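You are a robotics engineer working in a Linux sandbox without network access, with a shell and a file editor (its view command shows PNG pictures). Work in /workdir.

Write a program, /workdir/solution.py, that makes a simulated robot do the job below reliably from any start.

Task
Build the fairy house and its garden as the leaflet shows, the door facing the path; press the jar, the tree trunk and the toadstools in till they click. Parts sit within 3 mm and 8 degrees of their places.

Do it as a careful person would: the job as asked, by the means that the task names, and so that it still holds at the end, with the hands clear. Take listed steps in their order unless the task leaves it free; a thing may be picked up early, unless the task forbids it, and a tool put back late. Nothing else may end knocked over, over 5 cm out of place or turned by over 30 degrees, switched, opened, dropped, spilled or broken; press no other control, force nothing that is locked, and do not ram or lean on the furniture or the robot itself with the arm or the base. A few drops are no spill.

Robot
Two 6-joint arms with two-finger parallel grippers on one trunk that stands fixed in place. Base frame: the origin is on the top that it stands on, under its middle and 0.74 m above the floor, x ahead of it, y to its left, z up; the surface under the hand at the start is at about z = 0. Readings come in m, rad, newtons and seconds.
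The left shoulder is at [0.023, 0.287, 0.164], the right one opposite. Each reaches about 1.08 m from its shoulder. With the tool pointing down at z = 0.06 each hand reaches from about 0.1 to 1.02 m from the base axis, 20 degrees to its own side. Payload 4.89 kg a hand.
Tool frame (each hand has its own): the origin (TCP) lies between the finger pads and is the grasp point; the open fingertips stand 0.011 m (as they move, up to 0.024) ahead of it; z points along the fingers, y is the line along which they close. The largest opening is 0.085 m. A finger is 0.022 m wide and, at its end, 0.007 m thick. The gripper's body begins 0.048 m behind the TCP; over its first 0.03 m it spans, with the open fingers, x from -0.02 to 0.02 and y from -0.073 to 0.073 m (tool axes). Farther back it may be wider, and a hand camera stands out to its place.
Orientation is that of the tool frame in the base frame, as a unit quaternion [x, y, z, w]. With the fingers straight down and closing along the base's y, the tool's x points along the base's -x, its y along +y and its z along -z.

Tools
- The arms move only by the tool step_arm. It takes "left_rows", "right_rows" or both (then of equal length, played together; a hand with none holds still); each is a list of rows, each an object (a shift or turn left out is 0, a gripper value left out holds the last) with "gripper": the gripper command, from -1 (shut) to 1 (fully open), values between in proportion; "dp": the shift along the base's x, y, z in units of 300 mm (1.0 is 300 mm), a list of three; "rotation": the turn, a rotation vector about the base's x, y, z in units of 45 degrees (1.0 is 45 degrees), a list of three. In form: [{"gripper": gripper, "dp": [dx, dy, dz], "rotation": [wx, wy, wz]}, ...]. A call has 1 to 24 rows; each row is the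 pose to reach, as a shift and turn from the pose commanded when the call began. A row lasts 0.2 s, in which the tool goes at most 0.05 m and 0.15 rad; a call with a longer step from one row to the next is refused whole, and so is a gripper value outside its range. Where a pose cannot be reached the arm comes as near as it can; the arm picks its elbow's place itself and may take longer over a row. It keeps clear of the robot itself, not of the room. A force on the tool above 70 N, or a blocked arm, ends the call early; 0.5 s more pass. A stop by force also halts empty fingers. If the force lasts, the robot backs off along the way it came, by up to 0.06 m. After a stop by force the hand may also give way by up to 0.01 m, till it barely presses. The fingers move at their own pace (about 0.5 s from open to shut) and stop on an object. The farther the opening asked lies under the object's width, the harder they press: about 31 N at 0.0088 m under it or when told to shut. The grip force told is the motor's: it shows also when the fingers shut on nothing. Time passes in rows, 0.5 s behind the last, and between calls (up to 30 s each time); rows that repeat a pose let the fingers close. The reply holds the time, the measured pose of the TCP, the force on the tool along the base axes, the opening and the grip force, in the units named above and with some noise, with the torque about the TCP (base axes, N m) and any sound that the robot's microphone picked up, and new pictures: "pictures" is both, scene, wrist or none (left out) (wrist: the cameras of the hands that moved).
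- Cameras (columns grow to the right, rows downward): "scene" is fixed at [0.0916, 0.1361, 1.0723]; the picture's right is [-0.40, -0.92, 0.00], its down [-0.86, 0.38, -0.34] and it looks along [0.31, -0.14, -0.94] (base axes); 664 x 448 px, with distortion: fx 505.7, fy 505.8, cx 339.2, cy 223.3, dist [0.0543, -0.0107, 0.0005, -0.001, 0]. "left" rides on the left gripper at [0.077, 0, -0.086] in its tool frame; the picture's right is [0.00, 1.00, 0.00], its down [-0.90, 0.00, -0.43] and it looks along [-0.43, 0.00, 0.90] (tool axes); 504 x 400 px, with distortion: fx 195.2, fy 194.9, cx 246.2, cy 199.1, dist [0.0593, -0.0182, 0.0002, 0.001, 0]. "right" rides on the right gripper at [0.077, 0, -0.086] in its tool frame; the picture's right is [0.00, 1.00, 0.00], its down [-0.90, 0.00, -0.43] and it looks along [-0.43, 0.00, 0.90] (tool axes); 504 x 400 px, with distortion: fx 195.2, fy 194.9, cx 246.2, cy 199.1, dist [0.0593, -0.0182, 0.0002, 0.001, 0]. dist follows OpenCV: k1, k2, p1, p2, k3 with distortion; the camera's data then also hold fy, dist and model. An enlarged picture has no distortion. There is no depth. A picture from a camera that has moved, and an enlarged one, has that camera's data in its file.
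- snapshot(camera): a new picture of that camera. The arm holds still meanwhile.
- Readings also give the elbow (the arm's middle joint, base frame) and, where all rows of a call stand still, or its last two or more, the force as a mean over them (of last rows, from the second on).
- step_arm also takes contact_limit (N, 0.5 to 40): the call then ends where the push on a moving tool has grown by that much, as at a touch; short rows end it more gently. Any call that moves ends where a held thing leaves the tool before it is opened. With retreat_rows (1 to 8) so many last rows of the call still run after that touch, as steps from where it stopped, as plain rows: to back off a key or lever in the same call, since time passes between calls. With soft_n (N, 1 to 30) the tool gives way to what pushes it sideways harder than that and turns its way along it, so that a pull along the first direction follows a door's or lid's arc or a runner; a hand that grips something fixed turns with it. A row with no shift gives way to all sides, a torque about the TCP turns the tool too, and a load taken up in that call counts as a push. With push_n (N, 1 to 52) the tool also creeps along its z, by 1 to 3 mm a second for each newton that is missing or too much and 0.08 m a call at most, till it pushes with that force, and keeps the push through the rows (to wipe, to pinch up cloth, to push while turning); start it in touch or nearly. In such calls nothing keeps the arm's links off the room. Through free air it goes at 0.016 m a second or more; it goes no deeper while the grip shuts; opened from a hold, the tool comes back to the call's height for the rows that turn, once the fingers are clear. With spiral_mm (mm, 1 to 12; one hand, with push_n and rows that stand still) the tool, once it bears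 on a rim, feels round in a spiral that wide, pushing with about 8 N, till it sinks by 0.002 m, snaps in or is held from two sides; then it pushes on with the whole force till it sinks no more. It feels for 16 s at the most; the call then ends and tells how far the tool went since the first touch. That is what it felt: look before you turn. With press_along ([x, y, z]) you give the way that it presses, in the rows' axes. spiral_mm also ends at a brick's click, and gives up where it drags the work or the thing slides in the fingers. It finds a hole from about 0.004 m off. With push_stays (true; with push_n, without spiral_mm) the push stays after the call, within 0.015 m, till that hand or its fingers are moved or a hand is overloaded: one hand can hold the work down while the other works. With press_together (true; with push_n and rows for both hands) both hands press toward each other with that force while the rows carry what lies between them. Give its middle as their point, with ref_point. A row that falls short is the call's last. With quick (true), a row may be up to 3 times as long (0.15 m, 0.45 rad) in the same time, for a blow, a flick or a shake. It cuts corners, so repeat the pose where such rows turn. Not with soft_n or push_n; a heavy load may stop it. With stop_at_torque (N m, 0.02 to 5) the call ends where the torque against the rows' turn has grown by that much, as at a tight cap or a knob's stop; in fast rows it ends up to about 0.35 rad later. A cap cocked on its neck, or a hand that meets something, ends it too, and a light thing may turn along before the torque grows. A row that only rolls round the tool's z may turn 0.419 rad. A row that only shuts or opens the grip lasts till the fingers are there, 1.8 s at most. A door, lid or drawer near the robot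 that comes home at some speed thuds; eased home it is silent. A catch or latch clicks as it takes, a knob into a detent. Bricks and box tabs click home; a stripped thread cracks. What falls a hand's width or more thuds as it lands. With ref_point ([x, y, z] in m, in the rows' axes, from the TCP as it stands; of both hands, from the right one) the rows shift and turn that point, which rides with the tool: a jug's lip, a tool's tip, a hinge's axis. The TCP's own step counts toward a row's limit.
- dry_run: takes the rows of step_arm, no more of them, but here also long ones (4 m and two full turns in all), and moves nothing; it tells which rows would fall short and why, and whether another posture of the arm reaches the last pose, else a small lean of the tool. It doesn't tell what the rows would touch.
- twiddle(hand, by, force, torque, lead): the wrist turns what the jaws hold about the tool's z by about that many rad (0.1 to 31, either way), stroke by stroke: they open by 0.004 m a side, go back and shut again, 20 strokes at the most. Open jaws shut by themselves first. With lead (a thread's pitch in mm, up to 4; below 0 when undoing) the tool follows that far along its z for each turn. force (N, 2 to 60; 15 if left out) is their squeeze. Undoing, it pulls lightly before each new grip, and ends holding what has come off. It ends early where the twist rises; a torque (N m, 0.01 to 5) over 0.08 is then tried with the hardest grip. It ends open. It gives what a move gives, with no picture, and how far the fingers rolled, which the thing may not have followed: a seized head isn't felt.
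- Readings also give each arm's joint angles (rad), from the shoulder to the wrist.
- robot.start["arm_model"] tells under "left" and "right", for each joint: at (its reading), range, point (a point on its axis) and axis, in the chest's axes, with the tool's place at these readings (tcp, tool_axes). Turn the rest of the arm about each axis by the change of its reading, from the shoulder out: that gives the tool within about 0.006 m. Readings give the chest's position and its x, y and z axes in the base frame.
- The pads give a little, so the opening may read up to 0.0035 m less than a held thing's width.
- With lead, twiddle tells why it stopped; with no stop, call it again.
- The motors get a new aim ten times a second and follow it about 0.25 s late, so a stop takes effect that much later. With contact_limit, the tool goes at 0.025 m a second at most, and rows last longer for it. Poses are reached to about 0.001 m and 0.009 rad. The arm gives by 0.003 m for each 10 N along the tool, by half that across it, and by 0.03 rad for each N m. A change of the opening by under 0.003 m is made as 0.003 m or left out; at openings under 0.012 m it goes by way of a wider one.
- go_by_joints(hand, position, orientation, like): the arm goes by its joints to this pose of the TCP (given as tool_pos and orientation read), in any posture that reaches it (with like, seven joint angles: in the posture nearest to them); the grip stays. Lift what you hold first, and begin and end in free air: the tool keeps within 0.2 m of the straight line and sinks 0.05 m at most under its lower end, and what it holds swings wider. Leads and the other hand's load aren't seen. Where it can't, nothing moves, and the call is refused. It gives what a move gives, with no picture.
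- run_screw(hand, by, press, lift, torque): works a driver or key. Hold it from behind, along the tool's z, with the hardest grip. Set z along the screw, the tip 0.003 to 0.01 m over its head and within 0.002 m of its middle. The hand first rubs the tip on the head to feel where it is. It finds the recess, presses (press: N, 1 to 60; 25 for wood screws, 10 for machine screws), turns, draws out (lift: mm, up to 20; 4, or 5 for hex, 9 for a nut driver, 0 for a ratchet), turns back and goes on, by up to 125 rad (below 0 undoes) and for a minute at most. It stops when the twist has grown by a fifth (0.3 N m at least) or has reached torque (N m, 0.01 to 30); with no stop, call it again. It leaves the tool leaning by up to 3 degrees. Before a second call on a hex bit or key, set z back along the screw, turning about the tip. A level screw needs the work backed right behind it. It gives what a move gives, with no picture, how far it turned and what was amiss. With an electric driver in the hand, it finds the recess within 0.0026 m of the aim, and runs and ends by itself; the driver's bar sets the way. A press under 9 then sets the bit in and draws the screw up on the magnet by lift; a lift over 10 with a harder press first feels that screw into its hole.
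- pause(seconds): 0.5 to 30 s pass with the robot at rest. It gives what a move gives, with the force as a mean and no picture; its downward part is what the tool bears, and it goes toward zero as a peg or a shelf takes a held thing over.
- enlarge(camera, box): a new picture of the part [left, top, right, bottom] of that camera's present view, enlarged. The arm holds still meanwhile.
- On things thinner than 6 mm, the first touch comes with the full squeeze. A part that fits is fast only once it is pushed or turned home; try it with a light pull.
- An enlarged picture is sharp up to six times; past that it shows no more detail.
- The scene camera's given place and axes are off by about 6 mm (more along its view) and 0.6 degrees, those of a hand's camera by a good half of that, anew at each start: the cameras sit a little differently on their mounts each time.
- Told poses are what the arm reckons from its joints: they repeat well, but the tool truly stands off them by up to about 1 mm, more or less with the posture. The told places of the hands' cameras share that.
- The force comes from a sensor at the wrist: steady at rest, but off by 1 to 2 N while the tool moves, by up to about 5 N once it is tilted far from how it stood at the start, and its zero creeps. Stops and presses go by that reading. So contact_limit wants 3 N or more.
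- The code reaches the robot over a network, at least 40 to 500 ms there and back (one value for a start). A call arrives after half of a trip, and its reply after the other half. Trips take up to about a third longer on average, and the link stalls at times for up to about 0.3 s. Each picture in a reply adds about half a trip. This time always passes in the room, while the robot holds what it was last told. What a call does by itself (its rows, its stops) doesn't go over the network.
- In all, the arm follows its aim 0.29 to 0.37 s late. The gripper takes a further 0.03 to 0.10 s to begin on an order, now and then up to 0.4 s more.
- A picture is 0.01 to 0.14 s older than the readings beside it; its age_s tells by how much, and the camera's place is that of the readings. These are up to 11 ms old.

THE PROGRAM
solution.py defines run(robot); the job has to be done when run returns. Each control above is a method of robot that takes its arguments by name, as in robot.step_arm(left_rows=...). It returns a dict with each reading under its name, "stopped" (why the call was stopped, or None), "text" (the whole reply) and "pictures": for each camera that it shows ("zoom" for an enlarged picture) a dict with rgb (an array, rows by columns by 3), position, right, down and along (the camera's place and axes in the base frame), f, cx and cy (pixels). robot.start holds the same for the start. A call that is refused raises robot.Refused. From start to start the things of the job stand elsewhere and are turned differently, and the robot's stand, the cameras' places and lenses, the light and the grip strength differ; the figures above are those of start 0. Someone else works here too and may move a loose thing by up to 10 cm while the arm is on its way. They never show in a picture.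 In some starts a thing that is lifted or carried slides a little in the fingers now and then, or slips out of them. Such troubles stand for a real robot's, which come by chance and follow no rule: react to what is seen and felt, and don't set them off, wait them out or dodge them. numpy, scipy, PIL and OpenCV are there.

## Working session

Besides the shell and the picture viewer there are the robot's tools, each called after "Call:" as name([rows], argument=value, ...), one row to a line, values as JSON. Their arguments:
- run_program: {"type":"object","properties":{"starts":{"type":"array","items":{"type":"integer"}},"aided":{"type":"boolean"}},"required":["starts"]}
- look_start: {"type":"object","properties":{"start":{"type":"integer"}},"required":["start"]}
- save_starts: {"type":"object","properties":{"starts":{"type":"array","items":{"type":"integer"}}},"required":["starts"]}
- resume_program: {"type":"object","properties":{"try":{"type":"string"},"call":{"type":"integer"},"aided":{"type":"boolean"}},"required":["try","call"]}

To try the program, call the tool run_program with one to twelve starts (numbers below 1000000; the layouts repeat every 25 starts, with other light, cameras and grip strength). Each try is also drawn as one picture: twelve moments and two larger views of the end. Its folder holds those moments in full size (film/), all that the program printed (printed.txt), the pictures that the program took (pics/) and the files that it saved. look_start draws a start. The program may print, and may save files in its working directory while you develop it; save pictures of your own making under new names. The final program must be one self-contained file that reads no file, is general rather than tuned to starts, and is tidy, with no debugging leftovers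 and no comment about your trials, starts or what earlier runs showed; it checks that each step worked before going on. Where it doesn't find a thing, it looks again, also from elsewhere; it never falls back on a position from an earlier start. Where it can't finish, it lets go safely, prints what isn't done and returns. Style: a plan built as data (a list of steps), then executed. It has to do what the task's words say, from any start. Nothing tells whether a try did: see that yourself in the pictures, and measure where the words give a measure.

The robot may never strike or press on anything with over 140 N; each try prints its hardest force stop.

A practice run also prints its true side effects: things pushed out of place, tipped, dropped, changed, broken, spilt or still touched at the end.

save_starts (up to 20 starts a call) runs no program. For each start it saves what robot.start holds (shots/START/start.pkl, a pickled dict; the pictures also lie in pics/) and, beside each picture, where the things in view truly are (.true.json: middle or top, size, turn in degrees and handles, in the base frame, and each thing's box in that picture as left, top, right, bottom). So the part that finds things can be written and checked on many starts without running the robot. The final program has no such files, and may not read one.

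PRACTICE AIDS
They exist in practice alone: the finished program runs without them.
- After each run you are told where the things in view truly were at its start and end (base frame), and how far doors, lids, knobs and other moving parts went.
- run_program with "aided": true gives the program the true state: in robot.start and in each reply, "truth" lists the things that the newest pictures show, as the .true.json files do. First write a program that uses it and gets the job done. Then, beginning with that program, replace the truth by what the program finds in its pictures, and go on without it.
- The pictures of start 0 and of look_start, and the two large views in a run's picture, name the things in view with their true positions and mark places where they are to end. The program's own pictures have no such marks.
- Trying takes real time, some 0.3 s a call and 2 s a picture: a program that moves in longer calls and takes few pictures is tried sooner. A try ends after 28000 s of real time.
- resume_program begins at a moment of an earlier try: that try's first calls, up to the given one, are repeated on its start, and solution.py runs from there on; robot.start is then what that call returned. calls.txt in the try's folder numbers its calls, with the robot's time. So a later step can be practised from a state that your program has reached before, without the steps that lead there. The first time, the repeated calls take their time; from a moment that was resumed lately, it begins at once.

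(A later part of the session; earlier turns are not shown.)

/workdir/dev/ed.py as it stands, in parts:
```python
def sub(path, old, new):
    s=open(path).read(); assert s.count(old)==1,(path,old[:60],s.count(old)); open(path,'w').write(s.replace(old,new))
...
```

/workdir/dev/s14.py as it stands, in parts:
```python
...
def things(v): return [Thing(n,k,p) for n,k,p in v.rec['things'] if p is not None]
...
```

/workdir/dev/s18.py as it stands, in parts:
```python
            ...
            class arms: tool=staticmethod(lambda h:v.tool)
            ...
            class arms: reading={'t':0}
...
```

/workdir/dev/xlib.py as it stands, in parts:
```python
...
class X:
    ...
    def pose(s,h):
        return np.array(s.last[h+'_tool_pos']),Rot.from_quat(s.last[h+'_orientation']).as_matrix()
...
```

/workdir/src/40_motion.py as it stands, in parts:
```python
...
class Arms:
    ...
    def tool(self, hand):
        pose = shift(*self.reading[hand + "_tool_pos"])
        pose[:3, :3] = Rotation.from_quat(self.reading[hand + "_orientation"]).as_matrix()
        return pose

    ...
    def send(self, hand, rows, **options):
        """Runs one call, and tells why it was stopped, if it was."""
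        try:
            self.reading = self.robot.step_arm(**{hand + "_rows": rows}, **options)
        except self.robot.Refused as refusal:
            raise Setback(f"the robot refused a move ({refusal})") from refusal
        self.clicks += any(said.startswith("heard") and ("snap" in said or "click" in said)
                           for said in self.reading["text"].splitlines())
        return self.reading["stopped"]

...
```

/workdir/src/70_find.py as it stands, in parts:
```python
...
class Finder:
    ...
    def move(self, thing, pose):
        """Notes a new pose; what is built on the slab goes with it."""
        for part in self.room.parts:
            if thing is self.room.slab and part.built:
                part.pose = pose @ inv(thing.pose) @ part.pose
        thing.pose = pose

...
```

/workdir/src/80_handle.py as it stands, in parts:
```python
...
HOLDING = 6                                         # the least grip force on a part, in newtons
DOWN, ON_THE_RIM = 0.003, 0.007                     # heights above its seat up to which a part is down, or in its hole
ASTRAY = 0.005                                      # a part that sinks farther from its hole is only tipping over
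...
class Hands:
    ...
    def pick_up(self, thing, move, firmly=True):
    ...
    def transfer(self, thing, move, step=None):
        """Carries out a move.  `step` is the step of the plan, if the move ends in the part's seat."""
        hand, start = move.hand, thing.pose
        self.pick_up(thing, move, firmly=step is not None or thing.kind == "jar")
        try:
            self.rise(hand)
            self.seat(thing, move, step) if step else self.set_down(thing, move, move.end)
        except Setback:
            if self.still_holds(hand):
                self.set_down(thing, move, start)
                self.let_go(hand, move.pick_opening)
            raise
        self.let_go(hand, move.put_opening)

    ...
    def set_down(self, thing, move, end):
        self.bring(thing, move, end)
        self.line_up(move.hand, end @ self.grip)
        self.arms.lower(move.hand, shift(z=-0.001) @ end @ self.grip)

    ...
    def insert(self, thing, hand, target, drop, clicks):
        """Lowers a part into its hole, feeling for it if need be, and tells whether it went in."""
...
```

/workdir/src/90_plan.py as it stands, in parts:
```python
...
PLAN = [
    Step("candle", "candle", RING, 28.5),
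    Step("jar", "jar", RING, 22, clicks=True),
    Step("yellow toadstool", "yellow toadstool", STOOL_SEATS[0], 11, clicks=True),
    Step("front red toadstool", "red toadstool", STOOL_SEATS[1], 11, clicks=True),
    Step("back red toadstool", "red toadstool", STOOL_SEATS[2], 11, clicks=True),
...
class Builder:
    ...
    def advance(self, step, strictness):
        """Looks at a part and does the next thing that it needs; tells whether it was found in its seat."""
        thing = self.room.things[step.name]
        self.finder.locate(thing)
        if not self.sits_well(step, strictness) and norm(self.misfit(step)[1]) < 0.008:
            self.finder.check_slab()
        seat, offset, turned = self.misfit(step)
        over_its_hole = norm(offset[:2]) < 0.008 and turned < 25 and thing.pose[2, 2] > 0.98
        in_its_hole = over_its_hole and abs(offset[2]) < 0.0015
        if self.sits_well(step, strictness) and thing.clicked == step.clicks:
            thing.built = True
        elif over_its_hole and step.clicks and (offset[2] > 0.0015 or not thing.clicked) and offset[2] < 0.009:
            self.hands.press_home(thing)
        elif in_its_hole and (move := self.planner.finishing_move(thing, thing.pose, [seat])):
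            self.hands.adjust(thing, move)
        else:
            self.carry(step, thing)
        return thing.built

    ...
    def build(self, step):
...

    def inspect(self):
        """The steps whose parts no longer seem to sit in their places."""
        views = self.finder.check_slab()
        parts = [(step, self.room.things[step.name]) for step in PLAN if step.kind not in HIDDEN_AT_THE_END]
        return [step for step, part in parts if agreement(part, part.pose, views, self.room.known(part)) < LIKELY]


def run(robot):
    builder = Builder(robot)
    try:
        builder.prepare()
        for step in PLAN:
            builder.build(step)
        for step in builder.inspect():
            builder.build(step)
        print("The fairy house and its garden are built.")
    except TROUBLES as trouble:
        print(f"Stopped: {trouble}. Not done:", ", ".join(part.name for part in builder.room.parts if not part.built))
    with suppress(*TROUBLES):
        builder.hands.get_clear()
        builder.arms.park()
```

```bash
cd /workdir; python3 - <<'E'
import sys; sys.path.insert(0,'dev')
from ed import *
sub('src/80_handle.py','''        hand, start = move.hand, thing.pose
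        self.pick_up(thing, move, firmly=step is not None or thing.kind == "jar")
        try:''','''        self.pick_up(thing, move, firmly=step is not None or thing.kind == "jar")
        hand, picked_at = move.hand, self.arms.tool(move.hand)
        try:''')
sub('src/80_handle.py','''self.set_down(thing, move, start)''','''self.set_down(thing, move, picked_at @ inv(self.grip))''')
sub('src/80_handle.py','''DOWN, ON_THE_RIM = 0.003, 0.007                     #''','''DOWN, ON_THE_RIM = 0.003, 0.0085                    #''')
sub('src/40_motion.py','''        self.clicks += any(said.startswith("heard") and ("snap" in said or "click" in said)
                           for said in self.reading["text"].splitlines())
''','''        heard = "".join(said for said in self.reading["text"].splitlines() if said.startswith("heard"))
        self.clicks += "snap" in heard or "click" in heard
        for part in self.room.parts if "pop" in heard else ():
            part.clicked = False
''')
sub('src/40_motion.py','''        """Runs one call, and tells why it was stopped, if it was."""''','''        """Runs one call, and tells why it was stopped, if it was.  After a pop, no part counts as clicked in."""''')
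sub('src/90_plan.py','''turned < 25 and thing.pose[2, 2] > 0.98''','''turned < 25 and thing.radius * norm(thing.pose[:2, 2]) < 0.009''')
sub('src/90_plan.py','''    def inspect(self):''','''    def loosened(self):
        """The steps whose parts may have popped out of their clicks, and have nothing on top yet."""
        built = [step for step in PLAN if self.room.things[step.name].built]
        return [step for step in built if step.clicks and not self.room.things[step.name].clicked
                and all(other.host != step.name for other in built)]

    def inspect(self):''')
sub('src/90_plan.py','''        for step in PLAN:
            builder.build(step)
        for step in builder.inspect():''','''        for step in PLAN:
            builder.build(step)
            for earlier in builder.loosened():
                builder.build(earlier)
        for step in builder.inspect():''')
E
./build.sh dev/rec.py; awk 'length>120' src/*.py; for r in 024_start35 024_start77; do grep -v hunch runs/$r/log.txt | awk '/ADJUST jar/{f=1} f{print} /BUILT jar/{f=0}' | cut -c1-190; done; grep -h -A8 ADJUST runs/02[346]*/log.txt | grep -E "ADJUST|contact_limit': 9|examine" | cut -c1-150; cat dev/drill.py dev/cfg.py
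```

```text
2108 solution.py
 329.5 ADJUST jar #175 left cost 0.0 w 58 open 72/72 lean 0/0 to [374.7, -49.3, 61.0] tilt 0 dir 28 yaw -90 
 334.7 track jar pic 55 sup 0.56 moved [-0.3, 0.0, 0.0] | err [-0.2, 1.1, -0.0] true tilt 0 yaw -85.0
 339.4   lower short -0.3
 341.2   holding 58.0 30 N
 364.0 examine jar pic 59 0.63 [374.6, -48.9, 61.7] tilt 0 dir -5 yaw -87 True | err [-0.4, 1.1, 0.7] true tilt 0 yaw -87.0
 364.0 BUILT jar [-0.1, 0.4, 0.7] 2.4 cpu 93
 327.7 ADJUST jar #157 left cost 0.0 w 58 open 72/72 lean 0/0 to [374.9, 0.0, 61.0] tilt 0 dir -32 yaw -90 
 332.2 track jar pic 47 sup 0.75 moved [0.3, 0.3, 0.1] | err [-0.1, 0.7, 1.5] true tilt 0 yaw -98.0
 337.4   lower short -0.2
 339.3   holding 57.8 32 N
 350.2 examine jar pic 49 0.58 [374.8, 0.5, 61.0] tilt 0 dir 30 yaw -95 True | err [-0.2, 0.5, 0.0] true tilt 0 yaw -95.0
 350.2 BUILT jar [-0.2, 0.5, 0.0] 4.9 cpu 94
 783.5 ADJUST bird #354 left cost 0.6 w 16 open 30/30 lean 0/0 to [390.7, 13.4, 106.0] tilt 0 dir 139 yaw 89 
 811.3 examine bird pic 100 0.86 [390.6, 12.0, 106.6] tilt 0 dir -15 yaw 87 True | err [-0.4, 0.0, 0.6] true tilt 1 yaw 88.0
 819.1 examine bird pic 102 0.87 [390.6, 12.0, 107.0] tilt 0 dir -12 yaw 88 True | err [-0.4, 0.0, 1.0] true tilt 1 yaw 88.0
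 350.7 ADJUST bird #187 left cost 0.7 w 16 open 30/30 lean 0/0 to [451.2, 146.2, 106.0] tilt 0 dir -19 yaw -88 
 376.4 examine bird pic 59 0.87 [451.0, 146.0, 105.9] tilt 0 dir -67 yaw -88 True | err [-1.0, 1.0, -0.1] true tilt 0 yaw -88.0
 383.7 examine bird pic 61 0.90 [451.5, 146.0, 106.4] tilt 0 dir 153 yaw -88 True | err [-0.5, 1.0, 0.4] true tilt 0 yaw -88.0
 697.6 ADJUST bird #390 left cost 0.6 w 16 open 30/30 lean 0/0 to [451.4, 145.9, 106.0] tilt 0 dir -23 yaw -88 
 719.4 examine bird pic 105 0.86 [451.4, 145.9, 106.5] tilt 0 dir 87 yaw -87 True | err [-1.6, 0.9, 0.5] true tilt 0 yaw -88.0
 726.5 examine bird pic 107 0.86 [451.6, 145.6, 107.1] tilt 0 dir 6 yaw -88 True | err [-1.4, 0.6, 1.1] true tilt 0 yaw -88.0
 666.2 ADJUST tree crown #408 left cost 0.1 w 43 open 57/57 lean 0/0 to [216.1, 197.4, 81.0] tilt 0 dir 142 yaw -125 
 687.7 examine tree crown pic 112 0.67 [216.8, 198.2, 81.3] tilt 0 dir 147 yaw -126 True | err [1.8, 0.2, 0.3] true tilt 1 yaw -27.0
 693.2 examine bird pic 114 0.90 [254.3, 406.5, 24.1] tilt 0 dir 137 yaw -94 True | err [0.3, 1.5, 0.1] true tilt 0 yaw -94.0
 283.4 ADJUST jar #130 left cost 0.0 w 58 open 72/72 lean 0/0 to [424.5, 101.1, 61.0] tilt 0 dir -16 yaw -90 
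 309.1 examine jar pic 43 0.56 [423.5, 101.7, 61.0] tilt 0 dir 19 yaw -92 True | err [-0.5, 1.7, -0.0] true tilt 0 yaw -92.0
 321.1 examine yellow toadstool pic 45 0.82 [509.3, -212.1, 10.2] tilt 71 dir -30 yaw 60 True | err [0.3, -0.1, 0.2] true tilt 72 yaw -83.0
 329.5 ADJUST jar #175 left cost 0.0 w 58 open 72/72 lean 0/0 to [374.7, -49.3, 61.0] tilt 0 dir 28 yaw -90 
 364.0 examine jar pic 59 0.63 [374.6, -48.9, 61.7] tilt 0 dir -5 yaw -87 True | err [-0.4, 1.1, 0.7] true tilt 0 yaw -87.0
 375.1 examine yellow toadstool pic 62 0.19 None True 
 793.2 ADJUST tree crown #365 left cost 0.0 w 43 open 57/57 lean 0/0 to [332.7, 87.9, 81.0] tilt 0 dir 166 yaw -17 
 820.2 examine tree crown pic 93 0.59 [332.3, 89.7, 81.2] tilt 0 dir 20 yaw -27 True | err [-0.7, 0.7, 0.2] true tilt 1 yaw 68.0
 827.7 examine bird pic 95 0.83 [229.3, 374.2, 17.3] tilt 0 dir 146 yaw -156 True | err [0.3, 0.2, 0.3] true tilt 0 yaw -156.0
 708.2 ADJUST tree crown #392 left cost 0.0 w 43 open 57/57 lean 0/0 to [382.0, 43.0, 81.0] tilt 0 dir -74 yaw -29 
 732.6 examine tree crown pic 102 0.64 [383.9, 43.9, 81.9] tilt 0 dir 18 yaw -31 True | err [0.9, 1.9, 0.9] true tilt 2 yaw 72.0
 743.6 ADJUST tree crown #412 left cost 0.0 w 43 open 57/57 lean 0/0 to [381.7, 43.0, 81.0] tilt 0 dir -83 yaw -29 
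 767.6 examine tree crown pic 108 0.59 [381.8, 44.8, 81.7] tilt 0 dir -43 yaw -32 True | err [0.8, 1.8, 0.7] true tilt 2 yaw 79.0
 773.4 examine bird pic 110 0.91 [293.1, 219.3, 25.8] tilt 0 dir -74 yaw -89 True | err [1.1, 1.3, 1.8] true tilt 0 yaw -89.0
 818.7 ADJUST bird #456 left cost 0.6 w 16 open 30/30 lean 0/0 to [382.2, 43.1, 106.0] tilt 0 dir -91 yaw -89 
 843.5 examine bird pic 121 0.89 [381.5, 41.0, 107.3] tilt 0 dir 163 yaw -91 True | err [0.5, 1.0, 1.3] true tilt 1 yaw -92.0
 856.5 ADJUST bird #477 left cost 0.6 w 16 open 30/30 lean 0/0 to [382.4, 43.0, 106.0] tilt 0 dir -93 yaw -89 
 880.9 examine bird pic 127 0.87 [381.8, 41.8, 106.9] tilt 0 dir 119 yaw -90 True | err [0.8, 1.8, 0.9] true tilt 0 yaw -90.0
 889.0 examine roof pic 129 0.67 [372.3, 263.1, 43.0] tilt 0 dir -59 yaw -4 True | err [-0.7, 2.1, -0.0] true tilt 0 yaw 91.0
1306.6 ADJUST tree crown #744 right cost 0.1 w 43 open 57/57 lean 7/0 to [381.2, 40.9, 81.0] tilt 0 dir -106 yaw -29 
1334.8 examine tree crown pic 196 0.49 [382.3, 40.9, 80.4] tilt 0 dir 66 yaw -28 True | err [0.3, -0.1, -0.6] true tilt 1 yaw 87.0
 327.7 ADJUST jar #157 left cost 0.0 w 58 open 72/72 lean 0/0 to [374.9, 0.0, 61.0] tilt 0 dir -32 yaw -90 
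 350.2 examine jar pic 49 0.58 [374.8, 0.5, 61.0] tilt 0 dir 30 yaw -95 True | err [-0.2, 0.5, 0.0] true tilt 0 yaw -95.0
 360.3 examine yellow toadstool pic 51 0.80 [324.0, -405.0, 10.3] tilt 71 dir -6 yaw 85 True | err [1.0, 0.0, 0.3] true tilt 73 yaw -144.0

# ---- dev only: drills
def lay_down(b,name,rng):
    th=b.room.things[name]; b.finder.locate(th); th.built=False
    tilts=(30,40) if th.kind=='bird' else (25,)
    rolls=[float(rng.choice([180,180,160,200,150,210]))] if th.kind=='bird' else [0.,180.]
    att=[turn('x',t)@turn('z',r) for t in tilts for r in rolls]
    if th.kind=='bird': att=[turn('x',-t)@turn('z',r) for t in tilts for r in rolls] if DRILL_FLIP else att
    ends=b.planner.rests(th,att,[float(y) for y in rng.choice(np.arange(0,360,15),5)])
    ends=[shift(z=float(rng.uniform(0,.012)))@e for e in ends]
    if th.kind!='bird':
        sl=b.room.slab; bd=b.room.things['right board']
        edge=lambda: (bd.pose@shift(float(rng.choice([-1,1]))*.1+float(rng.uniform(-.02,.02)),float(rng.uniform(-.1,.1)),.018))[:3,3]
        ends=[]
        for _ in range(30):
            A=turn('z',float(rng.uniform(0,360)))@att[0]; A=shift(*-moved(A,th.middle)[0])@A
            ends.append(shift(*edge())@shift(z=.008-moved(A,th.points)[:,2].min())@A)
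        ends=[e for e in ends if b.room.relief(th).below(moved(e,th.points),.02,0)][:4]
    m=b.planner.best_move(th,th.pose,ends,list(grasps(th,th.pose)))
    log('=== LAY DOWN',name,m is not None)
    if m: b.hands.transfer(th,m)
def _run(robot):
    b=Builder(robot); b.prepare(); S={s.name:s for s in PLAN}; rng=np.random.default_rng(int(abs(robot.start['right_tool_pos'][0])*1e5)+DRILL_SEED)
    bird=b.room.things['bird']; lying=bird.pose[2,2]<.3
    def attempt(name):
        try: b.build(S[name]); return True
        except Setback as e: log('=== FAILED',name,e); return False
    if lying or rng.random()<DRILL_BIRDS:
        attempt('tree trunk'); attempt('tree crown'); names=['bird']*6
    else:
        names=['arch','left side fence','right front fence','left front fence','right side fence']
    for i,name in enumerate(names):
        if b.arms.reading['t']>DRILL_TIME: break
        try:
            if i or not lying: lay_down(b,name,rng)
        except Setback as e: log('=== lay down failed',e); b.recover(S[name])
        if not attempt(name) and name=='bird': break
DRILL_SEED,DRILL_BIRDS,DRILL_TIME,DRILL_FLIP=1,0.0,950,True
```

```bash
cd /workdir/dev; time OPENBLAS_NUM_THREADS=1 timeout 550 python3 fake.py 0 2>&1 | tail -5 | cut -c1-200
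```

```text
== start 0 19
The fairy house and its garden are built.
134 pictures, t 740.8999999999996 cpu 154
calls 345
real	2m33.437s
user	2m30.114s
sys	0m3.908s
```

Call:
run_program(starts=[62,65,87,90,61,44,54,55,58,64,70,88], aided=true)

```text
start 62: the program ran to its end; ended at 1050 s after 576 calls; force stops 0; side effects: none; picture: runs/027_start62/film.png
truly, at the start (base frame, m): garden slab middle [0.4, 0.055, 0.016], turned -87.0 degrees; small electric candle middle [0.281, 0.226, 0.037], turned 175.0 degrees; spotted roof middle [0.427, 0.362, 0.043], turned 90.0 degrees; chimney pot middle [0.27, 0.31, 0.022], turned 90.0 degrees; tree crown middle [0.315, 0.373, 0.037], turned 90.0 degrees; little bird middle [0.349, 0.424, 0.017], turned 178.0 degrees; picket fence middle [0.275, -0.168, 0.029], turned -90.0 degrees; picket fence middle [0.275, -0.262, 0.029], turned -90.0 degrees; picket fence middle [0.33, -0.168, 0.029], turned -90.0 degrees; picket fence middle [0.33, -0.262, 0.029], turned -90.0 degrees; garden arch middle [0.45, -0.215, 0.042], turned -90.0 degrees; cottage jar middle [0.485, 0.263, 0.047], turned -27.0 degrees; tree trunk middle [0.38, 0.245, 0.043], turned 90.0 degrees; toadstool middle [0.39, -0.153, 0.028], turned 90.0 degrees; toadstool middle [0.471, -0.094, 0.01], turned 36.0 degrees; toadstool middle [0.286, -0.337, 0.01], turned 89.0 degrees
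truly, at the end (base frame, m): garden slab middle [0.4, 0.055, 0.016], turned -87.0 degrees; small electric candle middle [0.43, 0.056, 0.047], turned 162.0 degrees; spotted roof middle [0.43, 0.057, 0.117], turned 48.0 degrees; chimney pot middle [0.43, 0.058, 0.146], turned 62.0 degrees; tree crown middle [0.451, 0.143, 0.081], turned 45.0 degrees; little bird middle [0.452, 0.144, 0.106], turned -87.0 degrees; picket fence middle [0.391, -0.053, 0.033], turned -178.0 degrees; picket fence middle [0.336, -0.02, 0.033], turned -88.0 degrees; picket fence middle [0.329, 0.123, 0.033], turned -88.0 degrees; picket fence middle [0.382, 0.161, 0.033], turned 3.0 degrees; garden arch middle [0.332, 0.052, 0.046], turned -87.0 degrees; cottage jar middle [0.43, 0.056, 0.061], turned -87.0 degrees; tree trunk middle [0.45, 0.143, 0.047], turned 80.0 degrees; toadstool middle [0.457, -0.021, 0.032], turned 109.0 degrees; toadstool middle [0.381, -0.004, 0.032], turned -34.0 degrees; toadstool middle [0.376, 0.112, 0.032], turned -152.0 degrees
The fairy house and its garden are built.
146 pictures, t 1049.6 cpu 185

start 65: the program ran to its end; ended at 1326 s after 723 calls; force stops 0; side effects: none; picture: runs/027_start65/film.png
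truly, at the start (base frame, m): garden slab middle [0.295, 0.0, 0.016], turned -90.0 degrees; small electric candle middle [0.19, 0.237, 0.037], turned -53.0 degrees; spotted roof middle [0.327, 0.312, 0.043], turned 90.0 degrees; chimney pot middle [0.233, 0.138, 0.008], turned 1.0 degrees; tree crown middle [0.215, 0.323, 0.037], turned 90.0 degrees; little bird middle [0.338, 0.413, 0.017], turned 73.0 degrees; picket fence middle [0.164, -0.207, 0.029], turned -90.0 degrees; picket fence middle [0.219, -0.207, 0.029], turned -90.0 degrees; picket fence middle [0.219, -0.301, 0.029], turned -90.0 degrees; garden arch middle [0.339, -0.255, 0.042], turned -90.0 degrees; cottage jar middle [0.367, 0.184, 0.047], turned 106.0 degrees; tree trunk middle [0.28, 0.195, 0.043], turned 90.0 degrees; toadstool middle [0.279, -0.192, 0.028], turned 90.0 degrees; toadstool middle [0.39, -0.274, 0.01], turned 50.0 degrees; toadstool middle [0.384, -0.146, 0.01], turned 88.0 degrees; fairy house leaflet middle [0.546, 0.038, 0.133], turned -87.0 degrees
truly, at the end (base frame, m): garden slab middle [0.295, 0.0, 0.016], turned -90.0 degrees; spotted roof middle [0.325, 0.001, 0.117], turned 42.0 degrees; chimney pot middle [0.325, 0.001, 0.146], turned 92.0 degrees; tree crown middle [0.349, 0.087, 0.081], turned 76.0 degrees; little bird middle [0.35, 0.087, 0.106], turned -90.0 degrees; picket fence middle [0.281, -0.107, 0.033], turned 180.0 degrees; picket fence middle [0.227, -0.072, 0.033], turned -90.0 degrees; picket fence middle [0.227, 0.072, 0.033], turned -90.0 degrees; picket fence middle [0.281, 0.107, 0.033], turned 0.0 degrees; garden arch middle [0.227, 0.0, 0.046], turned -90.0 degrees; cottage jar middle [0.325, 0.0, 0.061], turned -89.0 degrees; tree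 trunk middle [0.349, 0.086, 0.047], turned 97.0 degrees; toadstool middle [0.273, -0.058, 0.032], turned 106.0 degrees; toadstool middle [0.348, -0.078, 0.032], turned -174.0 degrees; toadstool middle [0.273, 0.058, 0.032], turned 21.0 degrees; yellow t-shirt middle [0.483, 0.569, 0.031], its own corners (two of the hem, then the upper outer ends) [[0.404, 0.565, 0.001], [0.476, 0.573, 0.001], [0.532, 0.471, 0.001], [0.428, 0.646, 0.001]], the middle of its top edge [0.567, 0.546, 0.005], 21% lying open
tree crown: the tree crown does not go into its seat; trying again
roof: stopped in row 3 (left hand): the held thing left the tool; the commanded pose is now the measured one; trying again
The fairy house and its garden are built.
183 pictures, t 1326.2 cpu 224

start 87: the program ran to its end; ended at 919 s after 515 calls; force stops 0; side effects: none; picture: runs/027_start87/film.png
truly, at the start (base frame, m): garden slab middle [0.4, 0.055, 0.016], turned -87.0 degrees; small electric candle middle [0.281, 0.226, 0.037], turned 175.0 degrees; spotted roof middle [0.427, 0.362, 0.043], turned 90.0 degrees; chimney pot middle [0.27, 0.31, 0.022], turned 90.0 degrees; tree crown middle [0.315, 0.373, 0.037], turned 90.0 degrees; little bird middle [0.349, 0.424, 0.017], turned 178.0 degrees; picket fence middle [0.275, -0.168, 0.029], turned -90.0 degrees; picket fence middle [0.275, -0.262, 0.029], turned -90.0 degrees; picket fence middle [0.33, -0.168, 0.029], turned -90.0 degrees; picket fence middle [0.33, -0.262, 0.029], turned -90.0 degrees; garden arch middle [0.45, -0.215, 0.042], turned -90.0 degrees; cottage jar middle [0.486, 0.263, 0.047], turned -27.0 degrees; tree trunk middle [0.38, 0.245, 0.043], turned 90.0 degrees; toadstool middle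 [0.39, -0.153, 0.028], turned 90.0 degrees; toadstool middle [0.471, -0.094, 0.01], turned 36.0 degrees; toadstool middle [0.286, -0.337, 0.01], turned 89.0 degrees
truly, at the end (base frame, m): garden slab middle [0.4, 0.055, 0.016], turned -87.0 degrees; small electric candle middle [0.43, 0.056, 0.047], turned 164.0 degrees; spotted roof middle [0.43, 0.056, 0.117], turned 47.0 degrees; chimney pot middle [0.43, 0.056, 0.146], turned 51.0 degrees; tree crown middle [0.45, 0.142, 0.081], turned 46.0 degrees; little bird middle [0.451, 0.142, 0.106], turned -88.0 degrees; picket fence middle [0.391, -0.053, 0.033], turned -177.0 degrees; picket fence middle [0.335, -0.02, 0.033], turned -88.0 degrees; picket fence middle [0.329, 0.124, 0.033], turned -87.0 degrees; picket fence middle [0.381, 0.161, 0.033], turned 2.0 degrees; garden arch middle [0.332, 0.052, 0.046], turned -88.0 degrees; cottage jar middle [0.43, 0.056, 0.061], turned -88.0 degrees; tree trunk middle [0.45, 0.143, 0.047], turned 76.0 degrees; toadstool middle [0.456, -0.021, 0.032], turned 104.0 degrees; toadstool middle [0.38, -0.004, 0.032], turned -32.0 degrees; toadstool middle [0.376, 0.112, 0.032], turned -157.0 degrees
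The fairy house and its garden are built.
133 pictures, t 919.4 cpu 175

start 90: the program ran to its end; ended at 1328 s after 635 calls; force stops 0; side effects: none; picture: runs/027_start90/film.png
truly, at the start (base frame, m): garden slab middle [0.295, 0.0, 0.016], turned -90.0 degrees; small electric candle middle [0.19, 0.237, 0.037], turned -53.0 degrees; spotted roof middle [0.327, 0.312, 0.043], turned 90.0 degrees; chimney pot middle [0.233, 0.138, 0.008], turned 1.0 degrees; tree crown middle [0.215, 0.323, 0.037], turned 90.0 degrees; little bird middle [0.338, 0.413, 0.017], turned 73.0 degrees; picket fence middle [0.164, -0.207, 0.029], turned -90.0 degrees; picket fence middle [0.164, -0.301, 0.029], turned -90.0 degrees; picket fence middle [0.219, -0.207, 0.029], turned -90.0 degrees; picket fence middle [0.219, -0.301, 0.029], turned -90.0 degrees; garden arch middle [0.339, -0.254, 0.042], turned -90.0 degrees; cottage jar middle [0.367, 0.185, 0.047], turned 106.0 degrees; tree trunk middle [0.28, 0.195, 0.043], turned 90.0 degrees; toadstool middle [0.279, -0.192, 0.028], turned 90.0 degrees; toadstool middle [0.39, -0.274, 0.01], turned 50.0 degrees; toadstool middle [0.384, -0.146, 0.01], turned 88.0 degrees
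truly, at the end (base frame, m): garden slab middle [0.295, 0.0, 0.016], turned -90.0 degrees; small electric candle middle [0.325, 0.0, 0.047], turned -70.0 degrees; spotted roof middle [0.325, 0.0, 0.117], turned 30.0 degrees; chimney pot middle [0.325, 0.001, 0.146], turned 82.0 degrees; tree crown middle [0.349, 0.086, 0.081], turned 61.0 degrees; little bird middle [0.35, 0.086, 0.106], turned -90.0 degrees; picket fence middle [0.281, -0.107, 0.033], turned 180.0 degrees; picket fence middle [0.227, -0.072, 0.033], turned -90.0 degrees; picket fence middle [0.227, 0.072, 0.033], turned -90.0 degrees; picket fence middle [0.281, 0.107, 0.033], turned -180.0 degrees; garden arch middle [0.227, 0.0, 0.046], turned -90.0 degrees; cottage jar middle [0.325, 0.0, 0.061], turned -91.0 degrees; tree trunk middle [0.349, 0.086, 0.047], turned 75.0 degrees; toadstool middle [0.273, -0.058, 0.032], turned 112.0 degrees; toadstool middle [0.348, -0.078, 0.032], turned -174.0 degrees; toadstool middle [0.273, 0.058, 0.032], turned 59.0 degrees
roof: stopped in row 3 (left hand): the held thing left the tool; the commanded pose is now the measured one; trying again
The fairy house and its garden are built.
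160 pictures, t 1328.2 cpu 205

start 61: the program ran to its end; ended at 1143 s after 559 calls; force stops 0; side effects: none; picture: runs/027_start61/film.png
truly, at the start (base frame, m): garden slab middle [0.392, 0.04, 0.016], turned 179.0 degrees; small electric candle middle [0.323, 0.33, 0.037], turned -32.0 degrees; spotted roof middle [0.419, 0.424, 0.043], turned 89.0 degrees; chimney pot middle [0.261, 0.375, 0.022], turned 89.0 degrees; tree crown middle [0.307, 0.437, 0.037], turned 89.0 degrees; little bird middle [0.347, 0.251, 0.017], turned -126.0 degrees; picket fence middle [0.275, -0.118, 0.029], turned -90.0 degrees; picket fence middle [0.275, -0.212, 0.029], turned -90.0 degrees; picket fence middle [0.33, -0.118, 0.029], turned -90.0 degrees; picket fence middle [0.33, -0.212, 0.029], turned -90.0 degrees; garden arch middle [0.45, -0.165, 0.042], turned -90.0 degrees; cottage jar middle [0.46, 0.292, 0.047], turned 149.0 degrees; tree trunk middle [0.37, 0.308, 0.043], turned 89.0 degrees; toadstool middle [0.39, -0.103, 0.028], turned 90.0 degrees; toadstool middle [0.466, -0.308, 0.01], turned 6.0 degrees; toadstool middle [0.402, -0.282, 0.01], turned -39.0 degrees
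truly, at the end (base frame, m): garden slab middle [0.392, 0.04, 0.016], turned 179.0 degrees; small electric candle middle [0.391, 0.01, 0.047], turned -82.0 degrees; spotted roof middle [0.392, 0.01, 0.117], turned 27.0 degrees; chimney pot middle [0.392, 0.01, 0.146], turned 43.0 degrees; tree crown middle [0.477, -0.016, 0.081], turned 28.0 degrees; little bird middle [0.477, -0.018, 0.106], turned 180.0 degrees; picket fence middle [0.286, 0.056, 0.033], turned -91.0 degrees; picket fence middle [0.465, 0.107, 0.033], turned -1.0 degrees; picket fence middle [0.321, 0.109, 0.033], turned -1.0 degrees; picket fence middle [0.5, 0.052, 0.033], turned -91.0 degrees; garden arch middle [0.394, 0.108, 0.046], turned -1.0 degrees; cottage jar middle [0.392, 0.01, 0.061], turned -180.0 degrees; tree trunk middle [0.477, -0.016, 0.047], turned 45.0 degrees; toadstool middle [0.335, 0.063, 0.032], turned 103.0 degrees; toadstool middle [0.314, -0.012, 0.032], turned 54.0 degrees; toadstool middle [0.451, 0.061, 0.032], turned 103.0 degrees
The fairy house and its garden are built.
142 pictures, t 1142.5 cpu 191

start 44: the program ran to its end; ended at 1231 s after 606 calls; force stops 0; side effects: none; picture: runs/027_start44/film.png
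truly, at the start (base frame, m): garden slab middle [0.35, 0.121, 0.016], turned 179.0 degrees; small electric candle middle [0.241, 0.35, 0.037], turned -104.0 degrees; spotted roof middle [0.409, 0.415, 0.043], turned 69.0 degrees; chimney pot middle [0.244, 0.422, 0.022], turned 69.0 degrees; tree crown middle [0.308, 0.465, 0.037], turned 69.0 degrees; little bird middle [0.319, 0.405, 0.024], turned -111.0 degrees; picket fence middle [0.234, -0.056, 0.029], turned -92.0 degrees; picket fence middle [0.23, -0.15, 0.029], turned -92.0 degrees; picket fence middle [0.289, -0.058, 0.029], turned -92.0 degrees; picket fence middle [0.285, -0.152, 0.029], turned -92.0 degrees; garden arch middle [0.407, -0.11, 0.042], turned -92.0 degrees; cottage jar middle [0.377, 0.282, 0.047], turned 147.0 degrees; tree trunk middle [0.324, 0.322, 0.043], turned 69.0 degrees; toadstool middle [0.349, -0.046, 0.028], turned 88.0 degrees; toadstool middle [0.379, -0.25, 0.021], turned -95.0 degrees; toadstool middle [0.266, -0.247, 0.01], turned -64.0 degrees
truly, at the end (base frame, m): garden slab middle [0.35, 0.121, 0.016], turned 179.0 degrees; spotted roof middle [0.35, 0.092, 0.117], turned 21.0 degrees; chimney pot middle [0.35, 0.092, 0.146], turned 19.0 degrees; tree crown middle [0.436, 0.066, 0.081], turned -10.0 degrees; little bird middle [0.436, 0.065, 0.106], turned 179.0 degrees; picket fence middle [0.243, 0.138, 0.033], turned -91.0 degrees; picket fence middle [0.458, 0.133, 0.033], turned -91.0 degrees; picket fence middle [0.28, 0.191, 0.033], turned -2.0 degrees; picket fence middle [0.424, 0.188, 0.033], turned -1.0 degrees; garden arch middle [0.352, 0.189, 0.046], turned -1.0 degrees; cottage jar middle [0.35, 0.091, 0.061], turned -180.0 degrees; tree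 trunk middle [0.435, 0.065, 0.047], turned 30.0 degrees; toadstool middle [0.293, 0.144, 0.032], turned 104.0 degrees; toadstool middle [0.271, 0.07, 0.032], turned 30.0 degrees; toadstool middle [0.409, 0.142, 0.032], turned -33.0 degrees; yellow t-shirt middle [0.533, 0.719, 0.032], its own corners (two of the hem, then the upper outer ends) [[0.454, 0.715, 0.001], [0.526, 0.723, 0.001], [0.582, 0.621, 0.001], [0.478, 0.796, 0.001]], the middle of its top edge [0.617, 0.696, 0.005], 21% lying open
The fairy house and its garden are built.
150 pictures, t 1230.7 cpu 212

start 54: the program ran to its end; ended at 885 s after 540 calls; force stops 0; side effects: none; picture: runs/027_start54/film.png
truly, at the start (base frame, m): garden slab middle [0.356, 0.038, 0.016], turned -95.0 degrees; small electric candle middle [0.281, 0.274, 0.037], turned -52.0 degrees; spotted roof middle [0.381, 0.38, 0.043], turned 94.0 degrees; chimney pot middle [0.228, 0.318, 0.022], turned 94.0 degrees; tree crown middle [0.269, 0.384, 0.037], turned 94.0 degrees; little bird middle [0.303, 0.333, 0.024], turned -86.0 degrees; picket fence middle [0.225, -0.168, 0.029], turned -90.0 degrees; picket fence middle [0.225, -0.262, 0.029], turned -90.0 degrees; picket fence middle [0.28, -0.168, 0.029], turned -90.0 degrees; picket fence middle [0.28, -0.262, 0.029], turned -90.0 degrees; garden arch middle [0.4, -0.215, 0.042], turned -90.0 degrees; cottage jar middle [0.441, 0.24, 0.047], turned -16.0 degrees; tree trunk middle [0.342, 0.26, 0.043], turned 94.0 degrees; toadstool middle [0.385, -0.349, 0.01], turned 107.0 degrees; toadstool middle [0.34, -0.215, 0.028], turned 90.0 degrees; toadstool middle [0.209, -0.352, 0.01], turned -95.0 degrees
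truly, at the end (base frame, m): garden slab middle [0.356, 0.038, 0.016], turned -95.0 degrees; small electric candle middle [0.386, 0.035, 0.047], turned -84.0 degrees; spotted roof middle [0.385, 0.035, 0.117], turned 48.0 degrees; chimney pot middle [0.385, 0.035, 0.146], turned 18.0 degrees; tree crown middle [0.417, 0.119, 0.081], turned 59.0 degrees; little bird middle [0.419, 0.119, 0.106], turned -94.0 degrees; picket fence middle [0.333, -0.068, 0.033], turned 175.0 degrees; picket fence middle [0.282, -0.028, 0.033], turned -95.0 degrees; picket fence middle [0.294, 0.115, 0.033], turned -95.0 degrees; picket fence middle [0.35, 0.146, 0.033], turned -5.0 degrees; garden arch middle [0.288, 0.043, 0.046], turned -95.0 degrees; cottage jar middle [0.386, 0.035, 0.061], turned -95.0 degrees; tree trunk middle [0.417, 0.119, 0.047], turned 70.0 degrees; toadstool middle [0.403, -0.044, 0.032], turned -141.0 degrees; toadstool middle [0.329, -0.018, 0.032], turned 115.0 degrees; toadstool middle [0.339, 0.097, 0.032], turned 47.0 degrees
The fairy house and its garden are built.
136 pictures, t 885.2 cpu 175

start 55: the program ran to its end; ended at 999 s after 514 calls; force stops 0; side effects: none; picture: runs/027_start55/film.png
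truly, at the start (base frame, m): garden slab middle [0.427, 0.097, 0.016], turned -92.0 degrees; small electric candle middle [0.315, 0.269, 0.037], turned -151.0 degrees; spotted roof middle [0.431, 0.408, 0.043], turned 94.0 degrees; chimney pot middle [0.278, 0.344, 0.022], turned 94.0 degrees; tree crown middle [0.318, 0.411, 0.037], turned 94.0 degrees; little bird middle [0.353, 0.36, 0.024], turned -86.0 degrees; picket fence middle [0.274, -0.129, 0.029], turned -84.0 degrees; picket fence middle [0.284, -0.222, 0.029], turned -84.0 degrees; picket fence middle [0.329, -0.123, 0.029], turned -84.0 degrees; picket fence middle [0.339, -0.216, 0.029], turned -84.0 degrees; garden arch middle [0.453, -0.156, 0.042], turned -84.0 degrees; cottage jar middle [0.451, 0.317, 0.057], turned -51.0 degrees; tree trunk middle [0.393, 0.288, 0.043], turned 94.0 degrees; toadstool middle [0.386, -0.101, 0.028], turned 96.0 degrees; toadstool middle [0.393, -0.163, 0.028], turned 96.0 degrees; toadstool middle [0.4, -0.224, 0.028], turned 96.0 degrees
truly, at the end (base frame, m): garden slab middle [0.427, 0.097, 0.016], turned -92.0 degrees; small electric candle middle [0.457, 0.096, 0.047], turned -170.0 degrees; spotted roof middle [0.457, 0.096, 0.117], turned 47.0 degrees; chimney pot middle [0.457, 0.096, 0.146], turned 62.0 degrees; tree crown middle [0.484, 0.181, 0.081], turned 56.0 degrees; little bird middle [0.485, 0.181, 0.106], turned -92.0 degrees; picket fence middle [0.357, 0.027, 0.033], turned -92.0 degrees; picket fence middle [0.41, -0.01, 0.033], turned -2.0 degrees; picket fence middle [0.416, 0.204, 0.033], turned -1.0 degrees; picket fence middle [0.361, 0.171, 0.033], turned -91.0 degrees; garden arch middle [0.359, 0.099, 0.046], turned -92.0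 degrees; cottage jar middle [0.457, 0.096, 0.061], turned -91.0 degrees; tree trunk middle [0.484, 0.181, 0.047], turned 78.0 degrees; toadstool middle [0.478, 0.017, 0.032], turned 105.0 degrees; toadstool middle [0.403, 0.04, 0.032], turned 123.0 degrees; toadstool middle [0.407, 0.156, 0.032], turned 138.0 degrees
jar: the jar is not where it was; trying again
The fairy house and its garden are built.
136 pictures, t 999.0 cpu 166

start 58: the program ran to its end; ended at 1265 s after 669 calls; force stops 0; side effects: none; picture: runs/027_start58/film.png
truly, at the start (base frame, m): garden slab middle [0.395, 0.15, 0.016], turned -90.0 degrees; small electric candle middle [0.331, 0.403, 0.037], turned 10.0 degrees; spotted roof middle [0.434, 0.477, 0.043], turned 82.0 degrees; chimney pot middle [0.34, 0.324, 0.008], turned 172.0 degrees; tree crown middle [0.325, 0.503, 0.037], turned 82.0 degrees; little bird middle [0.348, 0.446, 0.024], turned -98.0 degrees; picket fence middle [0.275, -0.068, 0.029], turned -90.0 degrees; picket fence middle [0.275, -0.162, 0.029], turned -90.0 degrees; picket fence middle [0.33, -0.068, 0.029], turned -90.0 degrees; picket fence middle [0.33, -0.162, 0.029], turned -90.0 degrees; garden arch middle [0.45, -0.115, 0.042], turned -90.0 degrees; cottage jar middle [0.457, 0.335, 0.047], turned 131.0 degrees; tree trunk middle [0.371, 0.367, 0.043], turned 82.0 degrees; toadstool middle [0.361, 0.015, 0.022], turned 67.0 degrees; toadstool middle [0.495, -0.046, 0.01], turned -68.0 degrees; toadstool middle [0.399, -0.233, 0.01], turned -122.0 degrees
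truly, at the end (base frame, m): garden slab middle [0.395, 0.15, 0.016], turned -90.0 degrees; small electric candle middle [0.425, 0.15, 0.047], turned -38.0 degrees; spotted roof middle [0.425, 0.15, 0.117], turned 29.0 degrees; chimney pot middle [0.425, 0.151, 0.146], turned -118.0 degrees; tree crown middle [0.449, 0.236, 0.081], turned 35.0 degrees; little bird middle [0.45, 0.236, 0.106], turned -90.0 degrees; picket fence middle [0.327, 0.078, 0.033], turned -90.0 degrees; picket fence middle [0.381, 0.043, 0.033], turned 0.0 degrees; picket fence middle [0.381, 0.257, 0.033], turned 0.0 degrees; picket fence middle [0.327, 0.222, 0.033], turned -90.0 degrees; garden arch middle [0.327, 0.15, 0.046], turned -90.0 degrees; cottage jar middle [0.425, 0.15, 0.061], turned -92.0 degrees; tree trunk middle [0.449, 0.236, 0.047], turned 66.0 degrees; toadstool middle [0.448, 0.072, 0.032], turned -158.0 degrees; toadstool middle [0.373, 0.092, 0.032], turned -78.0 degrees; toadstool middle [0.373, 0.208, 0.032], turned -96.0 degrees
back red toadstool: the back red toadstool is not where it was; trying again
The fairy house and its garden are built.
171 pictures, t 1265.4 cpu 366

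start 64: the program ran to its end; ended at 1248 s after 668 calls; force stops 0; side effects: none; picture: runs/027_start64/film.png
truly, at the start (base frame, m): garden slab middle [0.332, 0.059, 0.016], turned -91.0 degrees; small electric candle middle [0.215, 0.219, 0.037], turned 90.0 degrees; spotted roof middle [0.35, 0.361, 0.043], turned 91.0 degrees; tree crown middle [0.238, 0.371, 0.037], turned 91.0 degrees; little bird middle [0.27, 0.318, 0.024], turned -89.0 degrees; picket fence middle [0.175, -0.168, 0.029], turned -90.0 degrees; picket fence middle [0.175, -0.262, 0.029], turned -90.0 degrees; picket fence middle [0.23, -0.168, 0.029], turned -90.0 degrees; picket fence middle [0.23, -0.262, 0.029], turned -90.0 degrees; garden arch middle [0.35, -0.215, 0.042], turned -90.0 degrees; cottage jar middle [0.364, 0.269, 0.057], turned -54.0 degrees; tree trunk middle [0.305, 0.243, 0.043], turned 91.0 degrees; toadstool middle [0.238, -0.342, 0.01], turned -64.0 degrees; toadstool middle [0.366, -0.348, 0.01], turned -46.0 degrees; toadstool middle [0.241, -0.1, 0.01], turned -152.0 degrees; fairy house leaflet middle [0.539, 0.027, 0.133], turned -90.0 degrees
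truly, at the end (base frame, m): garden slab middle [0.332, 0.059, 0.016], turned -91.0 degrees; spotted roof middle [0.363, 0.059, 0.117], turned 42.0 degrees; chimney pot middle [0.363, 0.059, 0.146], turned 112.0 degrees; tree crown middle [0.389, 0.144, 0.081], turned 60.0 degrees; little bird middle [0.39, 0.145, 0.106], turned -91.0 degrees; picket fence middle [0.316, -0.047, 0.033], turned 179.0 degrees; picket fence middle [0.263, -0.011, 0.033], turned -92.0 degrees; picket fence middle [0.266, 0.133, 0.033], turned -92.0 degrees; picket fence middle [0.321, 0.167, 0.033], turned -1.0 degrees; garden arch middle [0.264, 0.061, 0.046], turned -92.0 degrees; cottage jar middle [0.362, 0.059, 0.061], turned -91.0 degrees; toadstool middle [0.383, -0.02, 0.032], turned -153.0 degrees; toadstool middle [0.309, 0.002, 0.032], turned -75.0 degrees; toadstool middle [0.312, 0.118, 0.032], turned -146.0 degrees; fairy house leaflet middle [0.539, 0.027, 0.133], turned -90.0 degrees; yellow t-shirt middle [0.483, 0.619, 0.032], its own corners (two of the hem, then the upper outer ends) [[0.404, 0.615, 0.001], [0.476, 0.623, 0.001], [0.532, 0.521, 0.001], [0.428, 0.696, 0.001]], the middle of its top edge [0.567, 0.596, 0.005], 21% lying open
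candle: the candle is not where it was; trying again
chimney pot: the fingers closed to 20 mm on the chimney pot, which is not as planned; trying again
right side fence: stopped in row 4 (right hand): the held thing left the tool; the commanded pose is now the measured one; trying again
The fairy house and its garden are built.
180 pictures, t 1247.2 cpu 203

start 70: the program ran to its end; ended at 850 s after 527 calls; force stops 0; side effects: none; picture: runs/027_start70/film.png
truly, at the start (base frame, m): garden slab middle [0.345, 0.05, 0.016], turned -90.0 degrees; small electric candle middle [0.214, 0.261, 0.037], turned 157.0 degrees; spotted roof middle [0.377, 0.362, 0.043], turned 90.0 degrees; chimney pot middle [0.22, 0.31, 0.022], turned 90.0 degrees; tree crown middle [0.265, 0.373, 0.037], turned 90.0 degrees; little bird middle [0.399, 0.201, 0.017], turned -170.0 degrees; picket fence middle [0.225, -0.168, 0.029], turned -90.0 degrees; picket fence middle [0.225, -0.262, 0.029], turned -90.0 degrees; picket fence middle [0.28, -0.168, 0.029], turned -90.0 degrees; picket fence middle [0.28, -0.262, 0.029], turned -90.0 degrees; garden arch middle [0.4, -0.215, 0.042], turned -90.0 degrees; cottage jar middle [0.39, 0.27, 0.057], turned -55.0 degrees; tree trunk middle [0.33, 0.245, 0.043], turned 90.0 degrees; toadstool middle [0.491, -0.175, 0.01], turned -126.0 degrees; toadstool middle [0.325, -0.098, 0.01], turned 22.0 degrees; toadstool middle [0.34, -0.277, 0.028], turned 90.0 degrees
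truly, at the end (base frame, m): garden slab middle [0.345, 0.05, 0.016], turned -90.0 degrees; spotted roof middle [0.374, 0.05, 0.117], turned 39.0 degrees; chimney pot middle [0.374, 0.05, 0.146], turned 63.0 degrees; tree crown middle [0.399, 0.135, 0.081], turned 47.0 degrees; little bird middle [0.4, 0.135, 0.106], turned -89.0 degrees; picket fence middle [0.331, -0.057, 0.033], turned -180.0 degrees; picket fence middle [0.277, -0.022, 0.033], turned -90.0 degrees; picket fence middle [0.277, 0.122, 0.033], turned -90.0 degrees; picket fence middle [0.331, 0.157, 0.033], turned 0.0 degrees; garden arch middle [0.277, 0.05, 0.046], turned -90.0 degrees; cottage jar middle [0.375, 0.05, 0.061], turned -89.0 degrees; tree trunk middle [0.399, 0.136, 0.047], turned 80.0 degrees; toadstool middle [0.398, -0.028, 0.032], turned -62.0 degrees; toadstool middle [0.323, -0.008, 0.032], turned -30.0 degrees; toadstool middle [0.323, 0.108, 0.032], turned 149.0 degrees; yellow t-shirt middle [0.533, 0.62, 0.032], its own corners (two of the hem, then the upper outer ends) [[0.454, 0.615, 0.001], [0.526, 0.623, 0.001], [0.582, 0.521, 0.001], [0.478, 0.697, 0.001]], the middle of its top edge [0.617, 0.596, 0.005], 21% lying open
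The fairy house and its garden are built.
135 pictures, t 850.3 cpu 172

start 88: the program ran to its end; ended at 1299 s after 725 calls; force stops 0; side effects: none; picture: runs/027_start88/film.png
truly, at the start (base frame, m): garden slab middle [0.448, 0.099, 0.016], turned 89.0 degrees; small electric candle middle [0.237, 0.274, 0.037], turned 94.0 degrees; spotted roof middle [0.384, 0.414, 0.043], turned 91.0 degrees; chimney pot middle [0.329, 0.252, 0.015], turned -14.0 degrees; tree crown middle [0.272, 0.424, 0.037], turned 91.0 degrees; little bird middle [0.286, 0.485, 0.008], turned -146.0 degrees; picket fence middle [0.275, -0.118, 0.029], turned -90.0 degrees; picket fence middle [0.275, -0.212, 0.029], turned -90.0 degrees; picket fence middle [0.33, -0.118, 0.029], turned -90.0 degrees; picket fence middle [0.33, -0.212, 0.029], turned -90.0 degrees; garden arch middle [0.45, -0.165, 0.042], turned -90.0 degrees; cottage jar middle [0.434, 0.317, 0.047], turned 0.0 degrees; tree trunk middle [0.338, 0.296, 0.043], turned 91.0 degrees; toadstool middle [0.437, -0.052, 0.01], turned 12.0 degrees; toadstool middle [0.364, -0.326, 0.01], turned -38.0 degrees; toadstool middle [0.39, -0.227, 0.028], turned 90.0 degrees
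truly, at the end (base frame, m): garden slab middle [0.448, 0.099, 0.016], turned 89.0 degrees; spotted roof middle [0.417, 0.1, 0.117], turned 43.0 degrees; chimney pot middle [0.417, 0.1, 0.146], turned -31.0 degrees; tree crown middle [0.393, 0.014, 0.081], turned 40.0 degrees; little bird middle [0.391, 0.014, 0.106], turned 88.0 degrees; picket fence middle [0.464, 0.206, 0.033], turned 179.0 degrees; picket fence middle [0.515, 0.026, 0.033], turned -91.0 degrees; picket fence middle [0.517, 0.17, 0.033], turned -92.0 degrees; picket fence middle [0.46, -0.008, 0.033], turned -1.0 degrees; garden arch middle [0.516, 0.098, 0.046], turned -91.0 degrees; cottage jar middle [0.418, 0.1, 0.061], turned 88.0 degrees; toadstool middle [0.471, 0.157, 0.032], turned 68.0 degrees; toadstool middle [0.397, 0.178, 0.032], turned 133.0 degrees; toadstool middle [0.469, 0.041, 0.032], turned 107.0 degrees; yellow t-shirt middle [0.583, 0.669, 0.032], its own corners (two of the hem, then the upper outer ends) [[0.504, 0.665, 0.001], [0.576, 0.673, 0.001], [0.632, 0.571, 0.001], [0.528, 0.746, 0.001]], the middle of its top edge [0.667, 0.646, 0.005], 21% lying open; house board middle [0.323, 0.366, 0.009], turned -89.0 degrees
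front red toadstool: the fingers met something on their way to the front red toadstool; trying again
front red toadstool: the fingers met something on their way to the front red toadstool; trying again
front red toadstool: the fingers met something on their way to the front red toadstool; trying again
front red toadstool: the fingers met something on their way to the front red toadstool; trying again
front red toadstool: the fingers met something on their way to the front red toadstool; trying again
The fairy house and its garden are built.
196 pictures, t 1299.2 cpu 246
```

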